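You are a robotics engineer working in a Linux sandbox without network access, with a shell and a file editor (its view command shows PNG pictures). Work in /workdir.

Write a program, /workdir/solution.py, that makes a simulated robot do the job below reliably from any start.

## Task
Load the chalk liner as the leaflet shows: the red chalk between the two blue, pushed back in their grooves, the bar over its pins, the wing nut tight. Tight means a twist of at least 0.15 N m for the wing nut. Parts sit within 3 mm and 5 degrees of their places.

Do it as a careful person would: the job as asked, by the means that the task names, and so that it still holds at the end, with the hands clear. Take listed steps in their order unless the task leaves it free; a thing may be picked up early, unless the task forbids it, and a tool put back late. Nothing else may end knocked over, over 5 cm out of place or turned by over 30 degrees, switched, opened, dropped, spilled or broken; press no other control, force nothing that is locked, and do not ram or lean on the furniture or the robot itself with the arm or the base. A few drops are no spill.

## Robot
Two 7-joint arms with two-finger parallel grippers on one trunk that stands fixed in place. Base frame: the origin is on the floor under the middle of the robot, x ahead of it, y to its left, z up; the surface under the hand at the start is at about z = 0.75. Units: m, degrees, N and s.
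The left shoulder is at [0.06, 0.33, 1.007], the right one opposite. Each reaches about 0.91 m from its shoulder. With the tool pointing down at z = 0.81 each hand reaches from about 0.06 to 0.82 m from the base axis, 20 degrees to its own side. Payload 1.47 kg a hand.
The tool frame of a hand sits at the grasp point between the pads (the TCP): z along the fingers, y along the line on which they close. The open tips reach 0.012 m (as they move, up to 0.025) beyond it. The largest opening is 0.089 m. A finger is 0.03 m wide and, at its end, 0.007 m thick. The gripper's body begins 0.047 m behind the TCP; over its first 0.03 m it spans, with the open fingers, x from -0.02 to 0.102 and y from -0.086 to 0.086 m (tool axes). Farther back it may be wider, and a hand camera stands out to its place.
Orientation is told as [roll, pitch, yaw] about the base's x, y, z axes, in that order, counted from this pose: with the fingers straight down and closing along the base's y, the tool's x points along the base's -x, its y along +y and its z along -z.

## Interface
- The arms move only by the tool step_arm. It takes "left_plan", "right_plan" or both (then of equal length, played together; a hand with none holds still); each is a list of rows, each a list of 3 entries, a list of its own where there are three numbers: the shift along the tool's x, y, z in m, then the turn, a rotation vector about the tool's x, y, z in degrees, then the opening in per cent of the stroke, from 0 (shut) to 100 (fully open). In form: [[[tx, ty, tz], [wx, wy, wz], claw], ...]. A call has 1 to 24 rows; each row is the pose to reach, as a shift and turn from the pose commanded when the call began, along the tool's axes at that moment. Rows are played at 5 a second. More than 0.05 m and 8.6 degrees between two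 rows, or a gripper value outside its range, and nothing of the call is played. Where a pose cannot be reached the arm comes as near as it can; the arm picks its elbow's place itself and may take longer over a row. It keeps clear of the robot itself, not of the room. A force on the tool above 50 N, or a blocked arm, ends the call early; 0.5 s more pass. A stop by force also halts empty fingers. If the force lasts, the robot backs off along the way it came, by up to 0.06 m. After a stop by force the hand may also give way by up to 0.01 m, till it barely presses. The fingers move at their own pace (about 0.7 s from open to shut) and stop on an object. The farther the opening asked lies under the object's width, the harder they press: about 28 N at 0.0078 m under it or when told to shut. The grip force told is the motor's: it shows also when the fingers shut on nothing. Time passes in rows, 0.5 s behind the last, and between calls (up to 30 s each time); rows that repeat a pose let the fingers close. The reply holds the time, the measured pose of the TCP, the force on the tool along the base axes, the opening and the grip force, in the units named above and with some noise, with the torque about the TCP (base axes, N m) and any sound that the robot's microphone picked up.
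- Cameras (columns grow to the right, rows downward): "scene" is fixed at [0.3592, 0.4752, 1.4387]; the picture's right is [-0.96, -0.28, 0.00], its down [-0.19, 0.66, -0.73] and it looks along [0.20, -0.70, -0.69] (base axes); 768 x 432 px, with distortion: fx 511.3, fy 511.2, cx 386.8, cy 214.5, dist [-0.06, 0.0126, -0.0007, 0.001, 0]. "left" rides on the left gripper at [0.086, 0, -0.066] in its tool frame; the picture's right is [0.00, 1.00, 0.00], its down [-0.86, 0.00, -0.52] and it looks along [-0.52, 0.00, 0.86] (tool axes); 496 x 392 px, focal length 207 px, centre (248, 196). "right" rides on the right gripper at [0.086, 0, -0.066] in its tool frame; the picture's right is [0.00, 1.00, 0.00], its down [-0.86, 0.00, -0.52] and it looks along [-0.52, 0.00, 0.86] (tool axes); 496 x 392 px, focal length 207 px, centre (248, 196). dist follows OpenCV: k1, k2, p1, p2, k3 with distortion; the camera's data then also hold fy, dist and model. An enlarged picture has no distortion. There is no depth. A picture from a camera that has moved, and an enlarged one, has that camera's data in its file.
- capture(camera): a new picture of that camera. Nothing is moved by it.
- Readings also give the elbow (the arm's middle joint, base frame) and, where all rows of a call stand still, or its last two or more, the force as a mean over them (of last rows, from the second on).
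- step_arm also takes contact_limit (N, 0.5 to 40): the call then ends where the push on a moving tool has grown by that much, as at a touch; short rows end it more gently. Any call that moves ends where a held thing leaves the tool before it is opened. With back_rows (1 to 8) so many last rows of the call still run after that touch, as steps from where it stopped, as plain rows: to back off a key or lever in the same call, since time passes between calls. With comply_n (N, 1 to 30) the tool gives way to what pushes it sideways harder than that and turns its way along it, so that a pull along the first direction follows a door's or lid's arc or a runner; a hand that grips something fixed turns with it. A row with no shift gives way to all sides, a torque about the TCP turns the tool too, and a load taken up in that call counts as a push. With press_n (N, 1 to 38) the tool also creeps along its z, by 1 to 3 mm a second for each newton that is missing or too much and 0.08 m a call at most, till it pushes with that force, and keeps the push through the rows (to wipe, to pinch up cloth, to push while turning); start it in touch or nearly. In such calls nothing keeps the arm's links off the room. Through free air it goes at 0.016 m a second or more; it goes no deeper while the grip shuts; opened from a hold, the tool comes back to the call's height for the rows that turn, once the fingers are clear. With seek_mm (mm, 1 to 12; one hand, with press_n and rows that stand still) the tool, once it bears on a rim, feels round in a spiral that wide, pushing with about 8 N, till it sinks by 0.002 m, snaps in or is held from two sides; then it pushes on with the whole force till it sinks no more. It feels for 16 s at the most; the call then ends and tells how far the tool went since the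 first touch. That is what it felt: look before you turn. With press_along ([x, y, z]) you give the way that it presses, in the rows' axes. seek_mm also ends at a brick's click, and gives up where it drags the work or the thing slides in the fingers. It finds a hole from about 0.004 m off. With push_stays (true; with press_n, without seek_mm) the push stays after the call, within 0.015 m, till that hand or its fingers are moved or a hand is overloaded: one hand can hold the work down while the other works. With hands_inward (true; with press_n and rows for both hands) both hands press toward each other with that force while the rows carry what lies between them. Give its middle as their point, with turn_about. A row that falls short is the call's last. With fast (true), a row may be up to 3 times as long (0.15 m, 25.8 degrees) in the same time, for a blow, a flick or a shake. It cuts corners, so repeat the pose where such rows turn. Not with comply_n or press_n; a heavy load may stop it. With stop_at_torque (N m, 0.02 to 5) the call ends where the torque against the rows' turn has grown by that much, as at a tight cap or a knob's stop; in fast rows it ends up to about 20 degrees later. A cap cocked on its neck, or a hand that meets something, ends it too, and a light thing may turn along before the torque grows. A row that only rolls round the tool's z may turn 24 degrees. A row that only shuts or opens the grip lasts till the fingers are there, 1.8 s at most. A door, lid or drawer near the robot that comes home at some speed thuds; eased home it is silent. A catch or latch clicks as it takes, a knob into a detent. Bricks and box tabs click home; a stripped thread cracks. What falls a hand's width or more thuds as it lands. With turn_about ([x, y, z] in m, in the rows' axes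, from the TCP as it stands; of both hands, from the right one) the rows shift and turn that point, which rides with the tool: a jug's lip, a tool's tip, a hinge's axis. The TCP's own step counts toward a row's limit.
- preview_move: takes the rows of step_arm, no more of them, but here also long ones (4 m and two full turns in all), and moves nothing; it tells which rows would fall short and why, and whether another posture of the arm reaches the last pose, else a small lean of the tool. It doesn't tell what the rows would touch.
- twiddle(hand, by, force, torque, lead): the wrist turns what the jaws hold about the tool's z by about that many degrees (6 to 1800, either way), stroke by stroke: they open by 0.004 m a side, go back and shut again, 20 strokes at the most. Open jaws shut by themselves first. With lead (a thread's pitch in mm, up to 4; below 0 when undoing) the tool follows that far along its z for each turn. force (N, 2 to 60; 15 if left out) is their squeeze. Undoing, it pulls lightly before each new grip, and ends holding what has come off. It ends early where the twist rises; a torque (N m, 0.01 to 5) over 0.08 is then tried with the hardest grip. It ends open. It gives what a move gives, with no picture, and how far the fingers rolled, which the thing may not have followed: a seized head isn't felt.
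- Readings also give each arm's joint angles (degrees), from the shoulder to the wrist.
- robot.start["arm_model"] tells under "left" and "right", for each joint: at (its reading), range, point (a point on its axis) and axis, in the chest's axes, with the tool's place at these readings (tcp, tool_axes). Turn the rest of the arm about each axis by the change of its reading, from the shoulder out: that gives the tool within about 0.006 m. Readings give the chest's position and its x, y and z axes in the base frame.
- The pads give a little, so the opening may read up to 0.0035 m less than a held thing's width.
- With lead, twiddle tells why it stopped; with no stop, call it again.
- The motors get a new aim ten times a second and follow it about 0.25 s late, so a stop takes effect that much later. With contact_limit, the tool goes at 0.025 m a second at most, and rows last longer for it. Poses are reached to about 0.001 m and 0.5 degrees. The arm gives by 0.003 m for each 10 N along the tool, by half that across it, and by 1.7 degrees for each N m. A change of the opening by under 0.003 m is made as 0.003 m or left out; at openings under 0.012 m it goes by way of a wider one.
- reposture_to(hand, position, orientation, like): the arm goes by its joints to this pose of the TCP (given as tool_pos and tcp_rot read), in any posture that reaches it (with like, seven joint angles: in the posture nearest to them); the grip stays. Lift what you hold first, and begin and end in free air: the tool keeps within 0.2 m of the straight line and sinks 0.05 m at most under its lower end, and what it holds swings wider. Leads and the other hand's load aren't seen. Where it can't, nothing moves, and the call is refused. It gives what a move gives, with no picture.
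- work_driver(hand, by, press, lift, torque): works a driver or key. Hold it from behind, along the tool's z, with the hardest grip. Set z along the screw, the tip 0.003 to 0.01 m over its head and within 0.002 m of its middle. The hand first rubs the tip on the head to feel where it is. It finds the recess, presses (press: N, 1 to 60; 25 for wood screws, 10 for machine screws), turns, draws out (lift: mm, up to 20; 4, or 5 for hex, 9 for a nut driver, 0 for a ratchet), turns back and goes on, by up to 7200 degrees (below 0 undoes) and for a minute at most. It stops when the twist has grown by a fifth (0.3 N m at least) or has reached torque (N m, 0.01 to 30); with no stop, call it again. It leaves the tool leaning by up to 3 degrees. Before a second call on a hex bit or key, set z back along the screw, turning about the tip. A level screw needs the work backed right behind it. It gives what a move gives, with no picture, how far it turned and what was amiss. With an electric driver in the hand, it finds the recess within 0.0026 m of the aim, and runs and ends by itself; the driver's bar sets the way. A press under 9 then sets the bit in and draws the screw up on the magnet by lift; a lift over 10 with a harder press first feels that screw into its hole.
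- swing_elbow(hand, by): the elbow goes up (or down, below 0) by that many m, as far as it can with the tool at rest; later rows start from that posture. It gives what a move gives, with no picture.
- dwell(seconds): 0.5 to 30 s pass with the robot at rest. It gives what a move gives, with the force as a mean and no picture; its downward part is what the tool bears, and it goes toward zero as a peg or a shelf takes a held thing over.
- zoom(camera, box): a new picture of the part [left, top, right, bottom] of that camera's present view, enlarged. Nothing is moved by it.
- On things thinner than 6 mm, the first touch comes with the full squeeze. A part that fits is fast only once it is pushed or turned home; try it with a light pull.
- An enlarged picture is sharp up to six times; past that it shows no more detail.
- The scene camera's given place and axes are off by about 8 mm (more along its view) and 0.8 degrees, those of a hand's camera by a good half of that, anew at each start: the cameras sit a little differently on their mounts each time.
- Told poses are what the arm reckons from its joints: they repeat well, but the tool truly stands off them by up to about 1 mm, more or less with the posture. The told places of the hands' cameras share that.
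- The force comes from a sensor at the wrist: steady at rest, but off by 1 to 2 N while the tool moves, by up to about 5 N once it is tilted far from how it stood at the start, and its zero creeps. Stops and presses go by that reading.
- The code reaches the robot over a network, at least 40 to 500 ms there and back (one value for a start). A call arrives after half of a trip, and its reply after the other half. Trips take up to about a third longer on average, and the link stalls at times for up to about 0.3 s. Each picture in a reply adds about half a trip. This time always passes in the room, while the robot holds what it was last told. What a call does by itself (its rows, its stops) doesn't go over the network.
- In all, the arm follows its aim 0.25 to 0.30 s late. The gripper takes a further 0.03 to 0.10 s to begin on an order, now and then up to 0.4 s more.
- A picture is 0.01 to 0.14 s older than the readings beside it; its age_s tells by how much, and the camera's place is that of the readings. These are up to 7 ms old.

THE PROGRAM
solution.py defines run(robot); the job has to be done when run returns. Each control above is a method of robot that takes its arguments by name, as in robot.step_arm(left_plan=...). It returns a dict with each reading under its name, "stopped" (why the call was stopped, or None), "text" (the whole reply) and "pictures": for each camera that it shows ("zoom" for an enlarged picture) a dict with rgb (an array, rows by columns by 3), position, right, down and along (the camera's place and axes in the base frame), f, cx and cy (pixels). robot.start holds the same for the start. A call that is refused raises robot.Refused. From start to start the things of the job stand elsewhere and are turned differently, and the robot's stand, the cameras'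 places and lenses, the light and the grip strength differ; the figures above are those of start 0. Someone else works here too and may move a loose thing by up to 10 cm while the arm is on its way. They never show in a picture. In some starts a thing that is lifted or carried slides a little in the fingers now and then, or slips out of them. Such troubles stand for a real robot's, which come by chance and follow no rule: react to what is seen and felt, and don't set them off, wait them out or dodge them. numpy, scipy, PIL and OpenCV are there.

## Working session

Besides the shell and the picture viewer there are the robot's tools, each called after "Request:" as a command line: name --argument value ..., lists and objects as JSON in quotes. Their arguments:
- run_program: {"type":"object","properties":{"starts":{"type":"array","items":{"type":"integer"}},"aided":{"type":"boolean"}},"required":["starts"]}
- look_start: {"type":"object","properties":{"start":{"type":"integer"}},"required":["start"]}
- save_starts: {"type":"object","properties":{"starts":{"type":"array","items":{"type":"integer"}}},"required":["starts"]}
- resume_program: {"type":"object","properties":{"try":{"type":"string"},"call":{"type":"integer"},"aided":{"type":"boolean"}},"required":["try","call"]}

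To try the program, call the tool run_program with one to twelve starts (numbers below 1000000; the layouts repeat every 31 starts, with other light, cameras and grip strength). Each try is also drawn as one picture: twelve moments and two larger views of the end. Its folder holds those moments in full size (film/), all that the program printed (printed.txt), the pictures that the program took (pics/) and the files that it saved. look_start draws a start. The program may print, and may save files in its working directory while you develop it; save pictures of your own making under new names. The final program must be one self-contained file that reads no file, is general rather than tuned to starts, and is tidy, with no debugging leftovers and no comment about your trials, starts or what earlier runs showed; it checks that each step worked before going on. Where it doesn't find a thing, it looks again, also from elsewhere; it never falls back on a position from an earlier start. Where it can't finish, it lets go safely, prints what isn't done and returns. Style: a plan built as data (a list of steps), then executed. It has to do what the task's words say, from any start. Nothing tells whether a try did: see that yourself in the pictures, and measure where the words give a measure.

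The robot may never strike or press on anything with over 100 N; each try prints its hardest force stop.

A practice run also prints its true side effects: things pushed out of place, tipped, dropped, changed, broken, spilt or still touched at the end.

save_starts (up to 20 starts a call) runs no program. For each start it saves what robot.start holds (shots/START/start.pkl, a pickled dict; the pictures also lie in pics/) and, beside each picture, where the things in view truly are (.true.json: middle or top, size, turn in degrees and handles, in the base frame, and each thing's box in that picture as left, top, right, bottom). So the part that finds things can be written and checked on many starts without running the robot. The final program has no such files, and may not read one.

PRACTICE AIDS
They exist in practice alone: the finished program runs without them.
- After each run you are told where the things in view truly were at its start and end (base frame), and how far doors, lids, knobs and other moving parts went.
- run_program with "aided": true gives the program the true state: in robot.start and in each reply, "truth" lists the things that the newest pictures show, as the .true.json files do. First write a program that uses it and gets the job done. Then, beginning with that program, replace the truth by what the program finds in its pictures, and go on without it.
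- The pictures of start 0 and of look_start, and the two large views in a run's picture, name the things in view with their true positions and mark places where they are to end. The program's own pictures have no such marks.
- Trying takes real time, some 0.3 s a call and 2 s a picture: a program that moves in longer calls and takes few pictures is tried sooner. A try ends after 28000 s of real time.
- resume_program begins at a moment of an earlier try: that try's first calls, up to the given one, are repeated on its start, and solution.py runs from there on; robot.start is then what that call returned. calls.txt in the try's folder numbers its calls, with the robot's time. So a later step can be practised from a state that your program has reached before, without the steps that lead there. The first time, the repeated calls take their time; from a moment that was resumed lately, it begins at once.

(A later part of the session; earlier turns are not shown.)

Request:
run_program --starts '[17,2,3,5,7,8]' --aided true

```text
start 17: the program ran to its end; ended at 1079 s after 726 calls; force stops 0; side effects: none; picture: runs/034_start17/film.png
truly, at the start (base frame, m): blue chalk middle [0.626, -0.235, 0.775], turned -90.0 degrees; red chalk middle [0.581, -0.235, 0.775], turned -90.0 degrees; blue chalk middle [0.671, -0.235, 0.775], turned -90.0 degrees; clamp bar middle [0.62, 0.17, 0.774], turned 180.0 degrees; wing nut middle [0.715, 0.185, 0.768], turned 97.0 degrees; liner holder middle [0.625, -0.008, 0.781], turned 180.0 degrees; liner parts board middle [0.645, -0.03, 0.764], turned -90.0 degrees; stationery drawer middle [0.414, 0.05, 0.637], slid to 0.0 (shut 0.0, open 0.27)
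truly, at the end (base frame, m): blue chalk middle [0.61, -0.101, 0.778], turned 97.0 degrees; red chalk middle [0.645, -0.097, 0.778], turned 97.0 degrees; blue chalk middle [0.68, -0.093, 0.778], turned 97.0 degrees; clamp bar middle [0.64, -0.057, 0.787], turned -173.0 degrees; wing nut middle [0.639, -0.048, 0.8], turned -137.0 degrees; index card middle [0.71, 0.37, 0.751], turned -87.0 degrees; manila folder cover middle [0.776, -0.521, 0.759], turned to -0.0 degrees (shut 0.0, open 182.0); white-clipped folder cover middle [0.789, -0.508, 0.766], turned to -0.0 degrees (shut 0.0, open 182.0); navy folder cover middle [0.777, -0.548, 0.754], turned to -0.0 degrees (shut 0.0, open 182.0); navy folder middle [0.782, -0.535, 0.752], turned -97.0 degrees; white-clipped folder middle [0.795, -0.495, 0.763], turned -98.0 degrees; rubber stamp middle [0.81, 0.38, 0.789], turned -85.0 degrees
truly, parts that move: stationery drawer slides from 0 (shut) to 270 (open) mm: 0 at the start, 0 to 0 on the way, 0 at the end; manila folder cover turns from 0 (shut) to 182 (open) degrees: -0 at the start, -0 to -0 on the way, -0 at the end; navy folder cover turns from 0 (shut) to 182 (open) degrees: -0 at the start, -0 to -0 on the way, -0 at the end; white-clipped folder cover turns from 0 (shut) to 182 (open) degrees: -0 at the start, -0 to -0 on the way, -0 at the end

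[1050.4]   on_holder wing nut [-0.78 -0.15 -2.41] 45.3
[1050.4]   on_stud #183 True score 0.67 n 187 0.7 0.7 1.1 0.5 -0.3 -135.0 h 0.29 holder 635.6 -33.7 763.9 -0.3 0.1 1.8
[1056.3] STOP left stopped in row 2 (left hand): the torque grew by the amount asked; the commanded pose is now the measured one at [639.  -47.8 826.6] F [-1.   0.5  0.6] M [-0.12  0.1   0.  ]
[1056.3]   spin 180 {'press_n': 28, 'stop_at_torque': 0.3} wrist -79 -> -76 moved [ 1.   0.  -0.3] z 826.6 F [-1.   0.5  0.6] M [-0.12  0.1   0.  ] w 2.9
[1056.3]     ease z 826.6 F [-1.   0.5  0.6] M [-0.12  0.1   0.  ]
done: the wing nut tight
[1058.5] == check_all ()
[1058.5]   on_holder blue chalk [ 0.12 -0.93  0.21] 0.9
[1060.8]   see holder #184 score 0.62 n 313 moved [-0.2 -0.6 -0.3] at 638.3 -35.7 763.6 -0.3 0.2 6.6
[1060.8]   see blue chalk #184 True score 0.74 n 66 moved [ 0.   0.9 -0.6] at 610.9 -101.2 778.6 -0.0 -0.0 -83.5
[1060.8]   on_holder blue chalk [ 0.26 -0.01 -0.37] 0.3
[1060.8]   on_holder red chalk [ 0.2  -0.24 -0.11] 0.6
[1062.6]   see holder #185 score 0.73 n 345 moved [-0.  -0.1  0. ] at 638.3 -35.8 763.6 -0.1 0.2 6.6
[1062.6]   see red chalk #185 True score 0.82 n 68 moved [-0.1 -0.2 -0. ] at 645.5 -97.7 778.6 0.0 0.0 -83.3
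[1062.6]   on_holder red chalk [ 0.08 -0.41 -0.14] 0.2
[1062.6]   on_holder blue chalk [ 0.16 -0.56 -0.26] 1.0
[1064.4]   see holder #186 score 0.74 n 417 moved [0.1 0.2 0.1] at 638.4 -35.6 763.7 0.1 0.2 6.5
[1064.4]   see blue chalk #186 True score 0.71 n 80 moved [-0.2  0.2  0.5] at 680.3 -93.6 778.7 -0.0 -0.0 -83.1
[1064.4]   on_holder blue chalk [ 0.01 -0.38  0.27] 0.4
[1064.4]   on_holder bar [ 0.52 -0.37  0.03] 0.3
[1066.3]   see holder #187 score 0.70 n 412 moved [-0.2  0.  -0.1] at 638.2 -35.6 763.6 -0.2 0.1 6.6
[1066.3]   see bar #187 True score 0.78 n 227 moved [-0.4  0.5  0.2] at 641.0 -57.7 787.8 0.1 0.0 6.8
[1066.3]   on_holder bar [0.17 0.13 0.21] 0.4
[1066.3]   on_holder wing nut [ 0.45 -0.24 -0.01] 41.4
[1068.5]   see holder #188 score 0.73 n 398 moved [-0.1 -0.4  0. ] at 638.2 -36.0 763.6 -0.2 0.0 6.6
[1068.5]   on_holder wing nut [ 0.45 -0.24 -0.01] 41.4
[1068.5]   on_stud #189 True score 0.61 n 197 0.0 -0.0 0.7 -0.3 0.4 -143.3 h 0.65 holder 638.2 -36.0 763.6 -0.2 0.0 6.6
[1068.5]   on_holder wing nut [ 0.   -0.    0.65] 36.7
done: every part seen in its place
[1068.5] == hands_clear ()
[1079.2]   reposture left [-8.5, -10.1, -14.3, 121.1, -2.2, 68.7, -111.9] -> [-112.0, 48.9, 112.4, 117.5, -44.2, 87.1, -77.3]
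done: the hands clear

start 2: the program ran to its end; ended at 684 s after 468 calls; force stops 0; side effects: none; picture: runs/034_start2/film.png
truly, at the start (base frame, m): blue chalk middle [0.676, -0.235, 0.775], turned -90.0 degrees; red chalk middle [0.631, -0.235, 0.775], turned -90.0 degrees; blue chalk middle [0.721, -0.235, 0.775], turned -90.0 degrees; clamp bar middle [0.67, 0.17, 0.774], turned 180.0 degrees; wing nut middle [0.765, 0.17, 0.771], turned -90.0 degrees; cleaning drawer middle [0.463, -0.75, 0.637], slid to 0.0 (shut 0.0, open 0.27)
truly, at the end (base frame, m): blue chalk middle [0.652, -0.082, 0.778], turned 94.0 degrees; red chalk middle [0.687, -0.08, 0.778], turned 94.0 degrees; blue chalk middle [0.722, -0.077, 0.778], turned 94.0 degrees; clamp bar middle [0.684, -0.04, 0.787], turned -176.0 degrees; wing nut middle [0.683, -0.031, 0.8], turned 129.0 degrees; index card middle [0.76, 0.37, 0.751], turned -87.0 degrees
truly, parts that move: cleaning drawer slides from 0 (shut) to 270 (open) mm: 0 at the start, 0 to 0 on the way, 0 at the end; stationery drawer slides from 0 (shut) to 270 (open) mm: 0 at the start, 0 to 0 on the way, 0 at the end; white-clipped folder cover turns from 0 (shut) to 182 (open) degrees: -0 at the start, -0 to -0 on the way, -0 at the end; manila folder cover turns from 0 (shut) to 182 (open) degrees: -0 at the start, -0 to -0 on the way, -0 at the end; navy folder cover turns from 0 (shut) to 182 (open) degrees: -0 at the start, -0 to -0 on the way, -0 at the end
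.0]   on_holder wing nut [-1.19  0.94 -1.39] 43.1
[ 654.0]   on_stud #108 True score 0.62 n 188 -0.4 0.4 1.2 0.8 -0.1 -44.8 h 0.67 holder 680.9 -18.9 764.0 -0.4 -0.2 0.7
[ 661.1] STOP right stopped in row 3 (right hand): the torque grew by the amount asked; the commanded pose is now the measured one at [683.1 -31.1 825.7] F [-1.1 -0.5  2.1] M [-0.13  0.08 -0.04]
[ 661.1]   spin 180 {'press_n': 28, 'stop_at_torque': 0.3} wrist -101 -> -94 moved [ 0.  -0.5  0. ] z 825.7 F [-1.1 -0.5  2.1] M [-0.13  0.08 -0.04] w 2.7
[ 661.1]     ease z 825.7 F [-1.1 -0.5  2.1] M [-0.13  0.08 -0.04]
done: the wing nut tight
[ 663.4] == check_all ()
[ 663.4]   on_holder blue chalk [-0.06 -0.27 -0.31] 1.0
[ 665.8]   see holder #109 score 0.65 n 318 moved [ 0.4  1.  -0.1] at 683.5 -17.5 763.9 -0.3 -0.3 3.9
[ 665.8]   see blue chalk #109 True score 0.84 n 76 moved [-0.1 -0.3  0.1] at 652.5 -82.2 778.9 -0.0 0.0 93.7
[ 665.8]   on_holder blue chalk [-0.22 -0.54 -0.18] 0.3
[ 665.8]   on_holder red chalk [ 0.26 -0.25 -0.23] 0.2
[ 667.3]   see holder #110 score 0.76 n 326 moved [-0.1 -0.2 -0.1] at 683.4 -17.7 763.8 -0.3 -0.3 3.9
[ 667.3]   see red chalk #110 True score 0.87 n 74 moved [-0.3 -0.  -0.1] at 687.6 -79.8 778.8 0.0 -0.0 93.0
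[ 667.3]   on_holder red chalk [-0.03 -0.27 -0.29] 1.0
[ 667.3]   on_holder blue chalk [-0.02 -0.47 -0.22] 0.9
[ 668.8]   see holder #111 score 0.75 n 327 moved [0.4 0.1 0.1] at 683.9 -17.6 764.0 -0.4 -0.3 3.9
[ 668.8]   see blue chalk #111 True score 0.94 n 65 moved [-0.  -0.2 -0.4] at 722.9 -77.7 779.0 0.0 -0.0 93.8
[ 668.8]   on_holder blue chalk [-0.06 -0.63 -0.6 ] 0.4
[ 668.8]   on_holder bar [-0.27 -0.43 -0.12] 0.8
[ 670.3]   see holder #112 score 0.74 n 328 moved [-0.2 -0.2 -0. ] at 683.6 -17.8 764.0 -0.4 -0.3 3.9
[ 670.3]   see bar #112 True score 0.79 n 177 moved [0.1 0.7 0.2] at 684.9 -39.8 788.2 0.1 -0.0 3.6
[ 670.3]   on_holder bar [-0.11  0.25  0.06] 0.7
[ 670.3]   on_holder wing nut [ 0.35  0.22 -1.42] 52.0
[ 672.2]   see holder #113 score 0.72 n 339 moved [-0.3 -0.2 -0.1] at 683.4 -18.0 763.9 -0.3 -0.2 4.0
[ 672.2]   on_holder wing nut [ 0.35  0.22 -1.42] 52.0
[ 672.2]   on_stud #114 True score 0.69 n 213 -0.1 0.6 2.3 0.6 0.4 -55.8 h 1.29 holder 683.4 -18.0 763.9 -0.3 -0.2 4.0
[ 672.2]   on_holder wing nut [-0.   -0.    1.29] 55.8
done: every part seen in its place
[ 672.2] == hands_clear ()
[ 683.5]   reposture right [-22.5, -10.0, -1.0, 120.8, -0.3, 69.1, -113.4] -> [-111.7, 48.7, 112.3, 117.3, -44.3, 87.3, -76.9]
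done: the hands clear

start 3: the program ran to its end; ended at 695 s after 417 calls; force stops 0; side effects: none; picture: runs/034_start3/film.png
truly, at the start (base frame, m): blue chalk middle [0.626, -0.185, 0.775], turned -90.0 degrees; red chalk middle [0.581, -0.185, 0.775], turned -90.0 degrees; blue chalk middle [0.671, -0.185, 0.775], turned -90.0 degrees; clamp bar middle [0.62, 0.22, 0.774], turned -180.0 degrees; wing nut middle [0.715, 0.22, 0.771], turned -90.0 degrees
truly, at the end (base frame, m): blue chalk middle [0.612, -0.039, 0.778], turned 99.0 degrees; red chalk middle [0.646, -0.035, 0.778], turned 98.0 degrees; blue chalk middle [0.681, -0.029, 0.778], turned 97.0 degrees; clamp bar middle [0.64, 0.006, 0.787], turned -172.0 degrees; wing nut middle [0.639, 0.015, 0.8], turned 43.0 degrees; index card middle [0.71, 0.42, 0.751], turned -87.0 degrees; manila folder cover middle [0.776, -0.47, 0.759], turned to -0.0 degrees (shut 0.0, open 182.0); navy folder cover middle [0.777, -0.498, 0.754], turned to -0.0 degrees (shut 0.0, open 182.0); white-clipped folder cover middle [0.789, -0.457, 0.766], turned to -0.0 degrees (shut 0.0, open 182.0); navy folder middle [0.782, -0.485, 0.752], turned -97.0 degrees; cleaning drawer middle [0.414, -0.7, 0.637], slid to 0.0 (shut 0.0, open 0.27); white-clipped folder middle [0.796, -0.445, 0.763], turned -98.0 degrees; rubber stamp middle [0.81, 0.43, 0.789], turned -85.0 degrees
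truly, parts that move: manila folder cover turns from 0 (shut) to 182 (open) degrees: -0 at the start, -0 to -0 on the way, -0 at the end; navy folder cover turns from 0 (shut) to 182 (open) degrees: -0 at the start, -0 to -0 on the way, -0 at the end; white-clipped folder cover turns from 0 (shut) to 182 (open) degrees: -0 at the start, -0 to -0 on the way, -0 at the end; cleaning drawer slides from 0 (shut) to 270 (open) mm: 0 at the start, 0 to 0 on the way, 0 at the end; stationery drawer slides from 0 (shut) to 270 (open) mm: 0 at the start, 0 to 0 on the way, 0 at the end
.1 F [ 0.3  0.2 -0.2] M [-0.03  0.05  0.01] w 49.9
[ 663.7]   see holder #89 score 0.79 n 342 moved [-0.1  0.5  0.4] at 637.1 25.3 763.4 -0.0 -0.0 3.7
[ 663.7]   on_holder wing nut [-0.07  0.12 -0.6 ] 46.4
[ 663.7]   on_stud #90 True score 0.68 n 145 0.9 0.8 1.3 -0.2 0.0 -135.1 h 0.32 holder 637.1 25.3 763.4 -0.0 -0.0 3.7
[ 671.5] STOP right stopped in row 3 (right hand): the torque grew by the amount asked; the commanded pose is now the measured one at [639.3  13.3 824.8] F [-0.8 -1.4  2.1] M [-0.01  0.08 -0.02]
[ 671.5]   spin 147 {'press_n': 28, 'stop_at_torque': 0.3} wrist 3 -> 8 moved [0.9 0.4 0.1] z 824.8 F [-0.8 -1.4  2.1] M [-0.01  0.08 -0.02] w 3.1
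[ 671.5]     ease z 824.8 F [-0.8 -1.4  2.1] M [-0.01  0.08 -0.02]
done: the wing nut tight
[ 674.2] == check_all ()
[ 674.2]   on_holder blue chalk [ 0.27 -0.4  -0.07] 0.6
[ 677.6]   see holder #91 score 0.72 n 344 moved [-1.1 -0.1 -0.1] at 638.1 26.6 763.3 -0.2 0.1 8.0
[ 677.6]   see blue chalk #91 True score 0.92 n 65 moved [-0.   0.1 -0.2] at 612.3 -39.8 778.3 -0.0 0.0 98.1
[ 677.6]   on_holder blue chalk [ 0.25 -0.25 -0.3 ] 0.3
[ 677.6]   on_holder red chalk [ 0.02 -0.97 -0.14] 0.3
[ 679.6]   see holder #92 score 0.80 n 358 moved [-0.   0.3 -0. ] at 638.1 26.8 763.3 -0.1 0.1 7.9
[ 679.6]   see red chalk #92 True score 0.95 n 66 moved [ 0.2 -0.2 -0. ] at 647.0 -35.7 778.3 0.0 0.0 -82.6
[ 679.6]   on_holder red chalk [ 0.19 -1.2  -0.16] 0.5
[ 679.6]   on_holder blue chalk [ 0.21 -0.44 -0.28] 0.6
[ 681.6]   see holder #93 score 0.80 n 357 moved [ 0.3 -0.1 -0.1] at 638.4 26.7 763.2 -0.1 0.0 7.9
[ 681.6]   see blue chalk #93 True score 0.88 n 76 moved [-0.  -0.2  0.2] at 681.8 -30.5 778.2 0.0 -0.0 97.2
[ 681.6]   on_holder blue chalk [ 0.17 -0.65 -0.11] 0.8
[ 681.6]   on_holder bar [-0.39  0.18  0.1 ] 0.5
[ 683.5]   see holder #94 score 0.80 n 361 moved [-0.1  0.   0.1] at 638.2 26.7 763.3 -0.2 0.0 7.9
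[ 683.5]   see bar #94 True score 0.82 n 176 moved [ 0.1  0.1 -0.1] at 641.1 4.8 787.3 0.1 0.2 7.7
[ 683.5]   on_holder bar [-0.23  0.31 -0.04] 0.4
[ 683.5]   on_holder wing nut [ 0.19  0.21 -1.28] 39.1
[ 686.3]   see holder #95 score 0.79 n 386 moved [ 0.2 -0.  -0.2] at 638.5 26.7 763.1 0.0 -0.0 7.9
[ 686.3]   on_holder wing nut [ 0.19  0.21 -1.28] 39.1
[ 686.3]   on_stud #96 True score 0.69 n 212 0.6 0.4 2.7 0.6 0.3 -145.0 h 1.57 holder 638.5 26.7 763.1 0.0 -0.0 7.9
[ 686.3]   on_holder wing nut [ 0.   -0.    1.57] 35.0
done: every part seen in its place
[ 686.3] == hands_clear ()
done: the hands clear

start 5: the program ran to its end; ended at 587 s after 436 calls; force stops 0; side effects: none; picture: runs/034_start5/film.png
truly, at the start (base frame, m): blue chalk middle [0.676, -0.335, 0.775], turned -90.0 degrees; red chalk middle [0.631, -0.335, 0.775], turned -90.0 degrees; blue chalk middle [0.721, -0.335, 0.775], turned -90.0 degrees; clamp bar middle [0.67, 0.07, 0.774], turned 180.0 degrees; wing nut middle [0.765, 0.07, 0.771], turned -90.0 degrees
truly, at the end (base frame, m): blue chalk middle [0.654, -0.184, 0.778], turned 95.0 degrees; red chalk middle [0.689, -0.181, 0.778], turned 95.0 degrees; blue chalk middle [0.723, -0.178, 0.778], turned -85.0 degrees; clamp bar middle [0.685, -0.142, 0.787], turned -174.0 degrees; wing nut middle [0.684, -0.132, 0.8], turned 122.0 degrees
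truly, parts that move: stationery drawer slides from 0 (shut) to 270 (open) mm: 0 at the start, 0 to 0 on the way, 0 at the end; white-clipped folder cover turns from 0 (shut) to 182 (open) degrees: -0 at the start, -0 to -0 on the way, -0 at the end; manila folder cover turns from 0 (shut) to 182 (open) degrees: -0 at the start, -0 to -0 on the way, -0 at the end; navy folder cover turns from 0 (shut) to 182 (open) degrees: -0 at the start, -0 to -0 on the way, -0 at the end
n_holder wing nut [ 0.85 -0.9  -0.59] 51.8
[ 559.9]   on_stud #94 True score 0.64 n 145 -0.7 1.2 1.6 -0.3 0.3 -53.0 h 0.32 holder 688.4 -116.4 763.5 -0.2 -0.4 1.8
[ 565.4] STOP right stopped in row 3 (right hand): the torque grew by the amount asked; the commanded pose is now the measured one at [ 690.  -127.9  825.8] F [-1.3  0.6  1.9] M [ 0.13  0.04 -0.03]
[ 565.4]   spin 180 {'press_n': 28, 'stop_at_torque': 0.3} wrist -102 -> -95 moved [ 0.1  1.  -0.3] z 825.8 F [-1.3  0.6  1.9] M [ 0.13  0.04 -0.03] w 2.7
[ 565.4]     ease z 825.8 F [-1.3  0.6  1.9] M [ 0.13  0.04 -0.03]
done: the wing nut tight
[ 569.0] == check_all ()
[ 569.0]   on_holder blue chalk [-1.5  -0.67 -0.59] 0.9
[ 571.8]   see holder #95 score 0.62 n 296 moved [-0.7 -0.5 -0.1] at 683.3 -119.5 763.4 -0.4 -0.3 4.9
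[ 571.8]   see blue chalk #95 True score 0.73 n 76 moved [ 1.2 -0.2  0.3] at 653.4 -185.1 778.4 -0.0 -0.0 -85.1
[ 571.8]   on_holder blue chalk [-0.35 -0.93 -0.25] 0.4
[ 571.8]   on_holder red chalk [ 0.06 -0.17 -0.58] 0.6
[ 573.0]   see holder #96 score 0.66 n 356 moved [-0.4  0.7  0.1] at 682.9 -118.8 763.5 -0.5 -0.2 5.0
[ 573.0]   see red chalk #96 True score 0.86 n 74 moved [0.3 0.1 0.1] at 688.6 -180.5 778.5 0.0 -0.0 95.0
[ 573.0]   on_holder red chalk [ 0.32 -0.11 -0.53] 0.5
[ 573.0]   on_holder blue chalk [ 0.19 -0.87 -0.46] 0.4
[ 574.3]   see holder #97 score 0.68 n 310 moved [ 0.1 -0.5 -0.1] at 683.0 -119.3 763.4 -0.3 -0.3 4.9
[ 574.3]   see blue chalk #97 True score 0.88 n 65 moved [-0.1  0.1 -0.1] at 723.3 -178.7 778.4 -0.0 0.0 95.2
[ 574.3]   on_holder blue chalk [ 0.1  -0.8  -0.54] 0.4
[ 574.3]   on_holder bar [-0.08 -0.04  0.24] 0.8
[ 575.5]   see holder #98 score 0.67 n 306 moved [-0.3  0.2 -0. ] at 682.7 -119.0 763.4 -0.3 -0.3 4.9
[ 575.5]   see bar #98 True score 0.79 n 176 moved [-0.1 -0.1 -0.4] at 684.4 -141.5 787.4 0.2 0.0 5.3
[ 575.5]   on_holder bar [-0.2  -0.14 -0.11] 0.7
[ 575.5]   on_holder wing nut [ 0.47 -0.04 -0.38] 59.5
[ 577.2]   see holder #99 score 0.62 n 425 moved [-0.1  0.5  0.1] at 682.6 -118.6 763.4 -0.3 -0.2 4.9
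[ 577.2]   on_holder wing nut [ 0.47 -0.04 -0.38] 59.5
[ 577.2]   on_stud #100 True score 0.62 n 215 -0.5 -0.2 2.6 0.1 0.7 -62.7 h 2.24 holder 682.6 -118.6 763.4 -0.3 -0.2 4.9
[ 577.2]   on_holder wing nut [ 0.   -0.    2.24] 62.7
done: every part seen in its place
[ 577.2] == hands_clear ()
[ 586.5]   reposture right [-31.0, -10.1, 6.9, 121.1, 1.5, 68.8, -114.8] -> [-112.1, 48.9, 112.5, 117.6, -44.2, 87.0, -77.1]
done: the hands clear

start 7: the program ran to its end; ended at 529 s after 420 calls; force stops 0; side effects: none; picture: runs/034_start7/film.png
truly, at the start (base frame, m): blue chalk middle [0.576, -0.235, 0.775], turned -90.0 degrees; red chalk middle [0.531, -0.235, 0.775], turned -90.0 degrees; blue chalk middle [0.621, -0.235, 0.775], turned -90.0 degrees; clamp bar middle [0.57, 0.17, 0.774], turned 180.0 degrees; wing nut middle [0.665, 0.17, 0.771], turned -90.0 degrees; liner holder middle [0.575, -0.008, 0.781], turned 180.0 degrees; liner parts board middle [0.595, -0.03, 0.764], turned -90.0 degrees; index card middle [0.66, 0.37, 0.751], turned -87.0 degrees; stationery drawer middle [0.364, 0.05, 0.637], slid to 0.0 (shut 0.0, open 0.27)
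truly, at the end (base frame, m): blue chalk middle [0.549, -0.073, 0.778], turned 92.0 degrees; red chalk middle [0.584, -0.072, 0.778], turned 92.0 degrees; blue chalk middle [0.618, -0.071, 0.778], turned -88.0 degrees; clamp bar middle [0.583, -0.032, 0.787], turned -178.0 degrees; wing nut middle [0.582, -0.023, 0.8], turned 38.0 degrees; index card middle [0.66, 0.37, 0.751], turned -87.0 degrees; manila folder cover middle [0.726, -0.52, 0.759], turned to -0.0 degrees (shut 0.0, open 182.0); white-clipped folder cover middle [0.739, -0.508, 0.766], turned to -0.0 degrees (shut 0.0, open 182.0); navy folder cover middle [0.727, -0.548, 0.754], turned to -0.0 degrees (shut 0.0, open 182.0); navy folder middle [0.732, -0.535, 0.752], turned -97.0 degrees; white-clipped folder middle [0.745, -0.495, 0.763], turned -98.0 degrees; rubber stamp middle [0.76, 0.38, 0.789], turned -85.0 degrees
truly, parts that move: stationery drawer slides from 0 (shut) to 270 (open) mm: 0 at the start, 0 to 0 on the way, 0 at the end; manila folder cover turns from 0 (shut) to 182 (open) degrees: -0 at the start, -0 to -0 on the way, -0 at the end; white-clipped folder cover turns from 0 (shut) to 182 (open) degrees: -0 at the start, -0 to -0 on the way, -0 at the end; navy folder cover turns from 0 (shut) to 182 (open) degrees: -0 at the start, -0 to -0 on the way, -0 at the end
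10.5 763.2 -0.2 0.2 -2.1
[ 506.0]   on_holder wing nut [ 0.18  0.6  -1.6 ] 46.1
[ 506.0]   on_stud #91 True score 0.66 n 189 0.7 0.7 1.4 -0.0 0.1 -134.7 h 0.48 holder 581.9 -10.5 763.2 -0.2 0.2 -2.1
[ 511.7] STOP right stopped in row 3 (right hand): the torque grew by the amount asked; the commanded pose is now the measured one at [582.4 -22.5 824.5] F [-0.6 -0.5  1. ] M [-0.04  0.13  0.  ]
[ 511.7]   spin 144 {'press_n': 28, 'stop_at_torque': 0.3} wrist 6 -> 11 moved [-0.3  0.2  0. ] z 824.5 F [-0.6 -0.5  1. ] M [-0.04  0.13  0.  ] w 2.9
[ 511.7]     ease z 824.5 F [-0.6 -0.5  1. ] M [-0.04  0.13  0.  ]
done: the wing nut tight
[ 513.6] == check_all ()
[ 513.6]   on_holder blue chalk [ 0.09 -0.64 -0.36] 0.5
[ 516.2]   see holder #92 score 0.70 n 352 moved [-2.3 -0.9 -0.2] at 580.3 -10.0 763.0 -0.3 0.4 2.8
[ 516.2]   see blue chalk #92 True score 0.85 n 65 moved [-0.   0.3 -0.2] at 548.6 -74.0 778.0 -0.0 0.0 92.8
[ 516.2]   on_holder blue chalk [ 0.07 -0.39 -0.57] 0.3
[ 516.2]   on_holder red chalk [-0.22 -0.05 -0.44] 0.4
[ 517.3]   see holder #93 score 0.76 n 376 moved [ 0.1  0.1 -0. ] at 580.5 -9.9 763.0 -0.2 0.3 2.9
[ 517.3]   see red chalk #93 True score 0.84 n 77 moved [0.  0.3 0.2] at 583.5 -71.6 778.0 0.0 -0.0 93.1
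[ 517.3]   on_holder red chalk [-0.19  0.22 -0.27] 0.4
[ 517.3]   on_holder blue chalk [ 0.01 -0.52 -0.45] 0.4
[ 518.5]   see holder #94 score 0.76 n 374 moved [-0.1 -0.1  0. ] at 580.4 -10.0 763.0 -0.2 0.3 2.9
[ 518.5]   see blue chalk #94 True score 0.82 n 77 moved [0.1 0.2 0.4] at 618.6 -70.4 778.0 -0.0 0.0 92.5
[ 518.5]   on_holder blue chalk [ 0.09 -0.29 -0.03] 0.4
[ 518.5]   on_holder bar [-0.29  0.08 -0.09] 0.6
[ 519.6]   see holder #95 score 0.75 n 379 moved [-0.1 -0.3  0. ] at 580.3 -10.3 763.0 -0.2 0.3 2.9
[ 519.6]   see bar #95 True score 0.79 n 173 moved [1.  0.3 0.1] at 582.2 -32.2 787.2 0.1 0.5 2.6
[ 519.6]   on_holder bar [0.71 0.36 0.06] 0.4
[ 519.6]   on_holder wing nut [ 0.27 -0.04 -2.72] 39.8
[ 520.8]   see holder #96 score 0.73 n 422 moved [ 0.3  0.1 -0. ] at 580.6 -10.1 763.0 -0.3 0.2 2.9
[ 520.8]   on_holder wing nut [ 0.27 -0.04 -2.72] 39.8
[ 520.8]   on_stud #97 True score 0.65 n 182 0.5 0.0 2.4 0.2 1.0 -144.2 h 1.74 holder 580.6 -10.1 763.0 -0.3 0.2 2.9
[ 520.8]   on_holder wing nut [ 0.   -0.    1.74] 35.8
done: every part seen in its place
[ 520.8] == hands_clear ()
[ 528.7]   reposture right [-45.8, -10.4, 20.6, 120.5, 4.0, 69.3, -117.1] -> [-112.0, 48.2, 112.3, 117.3, -43.8, 87.0, -77.3]
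done: the hands clear

start 8: the program ran to its end; ended at 569 s after 428 calls; force stops 0; side effects: none; picture: runs/034_start8/film.png
truly, at the start (base frame, m): blue chalk middle [0.626, -0.335, 0.775], turned -90.0 degrees; red chalk middle [0.581, -0.335, 0.775], turned -90.0 degrees; blue chalk middle [0.671, -0.335, 0.775], turned -90.0 degrees; clamp bar middle [0.62, 0.07, 0.774], turned 180.0 degrees; wing nut middle [0.715, 0.07, 0.771], turned -90.0 degrees; liner holder middle [0.625, -0.108, 0.781], turned 180.0 degrees; liner parts board middle [0.645, -0.13, 0.764], turned -90.0 degrees; stationery drawer middle [0.414, -0.05, 0.637], slid to 0.0 (shut 0.0, open 0.27); index card middle [0.71, 0.27, 0.751], turned -87.0 degrees
truly, at the end (base frame, m): blue chalk middle [0.671, -0.182, 0.778], turned 92.0 degrees; red chalk middle [0.636, -0.183, 0.778], turned 92.0 degrees; blue chalk middle [0.601, -0.184, 0.778], turned 92.0 degrees; clamp bar middle [0.635, -0.143, 0.787], turned -178.0 degrees; wing nut middle [0.634, -0.134, 0.8], turned 113.0 degrees; manila folder cover middle [0.776, -0.621, 0.759], turned to -0.0 degrees (shut 0.0, open 182.0); white-clipped folder cover middle [0.789, -0.608, 0.766], turned to -0.0 degrees (shut 0.0, open 182.0); index card middle [0.71, 0.27, 0.751], turned -87.0 degrees; white-clipped folder middle [0.795, -0.595, 0.763], turned -98.0 degrees; navy folder middle [0.782, -0.635, 0.752], turned -97.0 degrees; navy folder cover middle [0.777, -0.648, 0.754], turned to -0.0 degrees (shut 0.0, open 182.0)
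truly, parts that move: stationery drawer slides from 0 (shut) to 270 (open) mm: 0 at the start, 0 to 0 on the way, 0 at the end; manila folder cover turns from 0 (shut) to 182 (open) degrees: -0 at the start, -0 to -0 on the way, -0 at the end; white-clipped folder cover turns from 0 (shut) to 182 (open) degrees: -0 at the start, -0 to -0 on the way, -0 at the end; navy folder cover turns from 0 (shut) to 182 (open) degrees: -0 at the start, -0 to -0 on the way, -0 at the end
on_holder wing nut [ 0.72  1.44 -0.93] 50.9
[ 541.0]   on_stud #105 True score 0.65 n 187 -0.4 0.7 1.2 -0.0 -0.1 -52.7 h 0.43 holder 638.3 -123.7 763.5 0.0 -0.0 1.4
[ 547.6] STOP right stopped in row 3 (right hand): the torque grew by the amount asked; the commanded pose is now the measured one at [ 640.3 -135.3  825.2] F [-2.2 -0.1  3.7] M [-0.08  0.04 -0.07]
[ 547.6]   spin 180 {'press_n': 28, 'stop_at_torque': 0.3} wrist -100 -> -86 moved [ 1.1  1.3 -0.1] z 825.2 F [-2.2 -0.1  3.7] M [-0.08  0.04 -0.07] w 2.7
[ 549.7]     ease z 827.0 F [-0.3  0.4  0.3] M [-0.04 -0.04  0.  ]
done: the wing nut tight
[ 554.1] == check_all ()
[ 554.1]   on_holder blue chalk [-0.02 -0.2  -0.2 ] 0.2
[ 556.4]   see holder #106 score 0.76 n 290 moved [-0.1  0.4 -0.2] at 633.8 -120.6 763.4 -0.1 -0.3 1.9
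[ 556.4]   see blue chalk #106 True score 0.91 n 76 moved [-0.2 -0.1  0.3] at 600.6 -184.0 778.4 -0.0 -0.0 -87.9
[ 556.4]   on_holder blue chalk [-0.18 -0.34  0.06] 0.3
[ 556.4]   on_holder red chalk [-0.32 -0.16 -0.3 ] 0.3
[ 557.7]   see holder #107 score 0.77 n 314 moved [0. 0. 0.] at 633.8 -120.6 763.4 -0.1 -0.4 1.9
[ 557.7]   see red chalk #107 True score 0.76 n 76 moved [0.7 0.4 0.1] at 636.1 -182.3 778.4 0.0 0.0 -88.6
[ 557.7]   on_holder red chalk [ 0.35  0.17 -0.17] 0.5
[ 557.7]   on_holder blue chalk [-0.25 -0.45 -0.26] 0.7
[ 558.9]   see holder #108 score 0.77 n 301 moved [-0.2  0.1 -0.1] at 633.6 -120.5 763.3 -0.1 -0.3 1.9
[ 558.9]   see blue chalk #108 True score 0.82 n 76 moved [ 0.5  0.3 -0. ] at 670.8 -181.5 778.3 0.0 0.0 -88.4
[ 558.9]   on_holder blue chalk [ 0.26 -0.19 -0.28] 0.3
[ 558.9]   on_holder bar [-0.3   0.46  0.02] 0.2
[ 560.2]   see holder #109 score 0.79 n 308 moved [0.2 0.1 0. ] at 633.9 -120.5 763.3 -0.1 -0.3 1.9
[ 560.2]   see bar #109 True score 0.74 n 177 moved [ 0.2 -0.3 -0.1] at 634.4 -142.8 787.3 0.1 0.2 1.6
[ 560.2]   on_holder bar [-0.08  0.16 -0.08] 0.6
[ 560.2]   on_holder wing nut [ 0.53 -0.22  0.64] 67.7
[ 561.8]   see holder #110 score 0.78 n 384 moved [-0.  -0.1 -0.1] at 633.9 -120.6 763.2 -0.1 -0.3 1.9
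[ 561.8]   on_holder wing nut [ 0.53 -0.22  0.64] 67.7
[ 561.8]   on_stud #111 True score 0.63 n 214 -0.1 0.1 1.4 0.6 1.5 -68.2 h 1.14 holder 633.9 -120.6 763.2 -0.1 -0.3 1.9
[ 561.8]   on_holder wing nut [ 0.   -0.    1.14] 68.2
done: every part seen in its place
[ 561.8] == hands_clear ()
[ 568.6]   reposture right [-31.1, -9.8, 7.3, 120.6, 1.1, 69.3, -114.3] -> [-111.7, 48.6, 112.2, 117.2, -44.0, 87.5, -77.3]
done: the hands clear
```

```bash
cd /workdir; ls runs | tail -12; for d in runs/034_*; do echo "== $d"; grep -E "setback|FAULT|rake|scoop|push_back" $d/printed.txt | grep -v on_holder | cut -c1-200 | head -20; tail -3 $d/printed.txt | cut -c1-200; done
```

```text
033_start1
033_start14
033_start16
033_start17
033_start4
033_start9
034_start17
034_start2
034_start3
034_start5
034_start7
034_start8
== runs/034_start17
  setback: the right hand was stopped: stopped in row 12 (right hand): the held thing left the tool; the commanded pose is now the measured one
  setback: the left hand was stopped: stopped in row 7 (left hand): the held thing left the tool; the commanded pose is now the measured one
[ 555.4] scoop wing nut
  setback: the left hand was stopped: stopped in row 2 (left hand): the held thing left the tool; the commanded pose is now the measured one
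[1068.5] == hands_clear ()
[1079.2]   reposture left [-8.5, -10.1, -14.3, 121.1, -2.2, 68.7, -111.9] -> [-112.0, 48.9, 112.4, 117.5, -44.2, 87.1, -77.3]
done: the hands clear
== runs/034_start2
  setback: the left hand was stopped: stopped in row 14 (left hand): the held thing left the tool; the commanded pose is now the measured one
[ 447.9] push_back blue chalk 0.010586229090782134
[ 465.5] push_back red chalk 0.01380757432242899
[ 481.4] push_back blue chalk 0.020337741758673172
[ 672.2] == hands_clear ()
[ 683.5]   reposture right [-22.5, -10.0, -1.0, 120.8, -0.3, 69.1, -113.4] -> [-111.7, 48.7, 112.3, 117.3, -44.3, 87.3, -76.9]
done: the hands clear
== runs/034_start3
[ 570.4] push_back blue chalk 0.002067989440795573
[ 604.6] push_back blue chalk 0.0016743956806544447
done: every part seen in its place
[ 686.3] == hands_clear ()
done: the hands clear
== runs/034_start5
[ 386.9] push_back blue chalk 0.0015796302078058266
[ 483.5] push_back red chalk 0.0013217417824229194
[ 577.2] == hands_clear ()
[ 586.5]   reposture right [-31.0, -10.1, 6.9, 121.1, 1.5, 68.8, -114.8] -> [-112.1, 48.9, 112.5, 117.6, -44.2, 87.0, -77.1]
done: the hands clear
== runs/034_start7
[ 412.6] push_back blue chalk 0.002079897110183457
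[ 435.7] push_back red chalk 0.0016346355092416859
[ 448.2] push_back blue chalk 0.0013832824707788044
[ 520.8] == hands_clear ()
[ 528.7]   reposture right [-45.8, -10.4, 20.6, 120.5, 4.0, 69.3, -117.1] -> [-112.0, 48.2, 112.3, 117.3, -43.8, 87.0, -77.3]
done: the hands clear
== runs/034_start8
  setback: the wing nut is no longer where it was
[ 561.8] == hands_clear ()
[ 568.6]   reposture right [-31.1, -9.8, 7.3, 120.6, 1.1, 69.3, -114.3] -> [-111.7, 48.6, 112.2, 117.2, -44.0, 87.5, -77.3]
done: the hands clear
```

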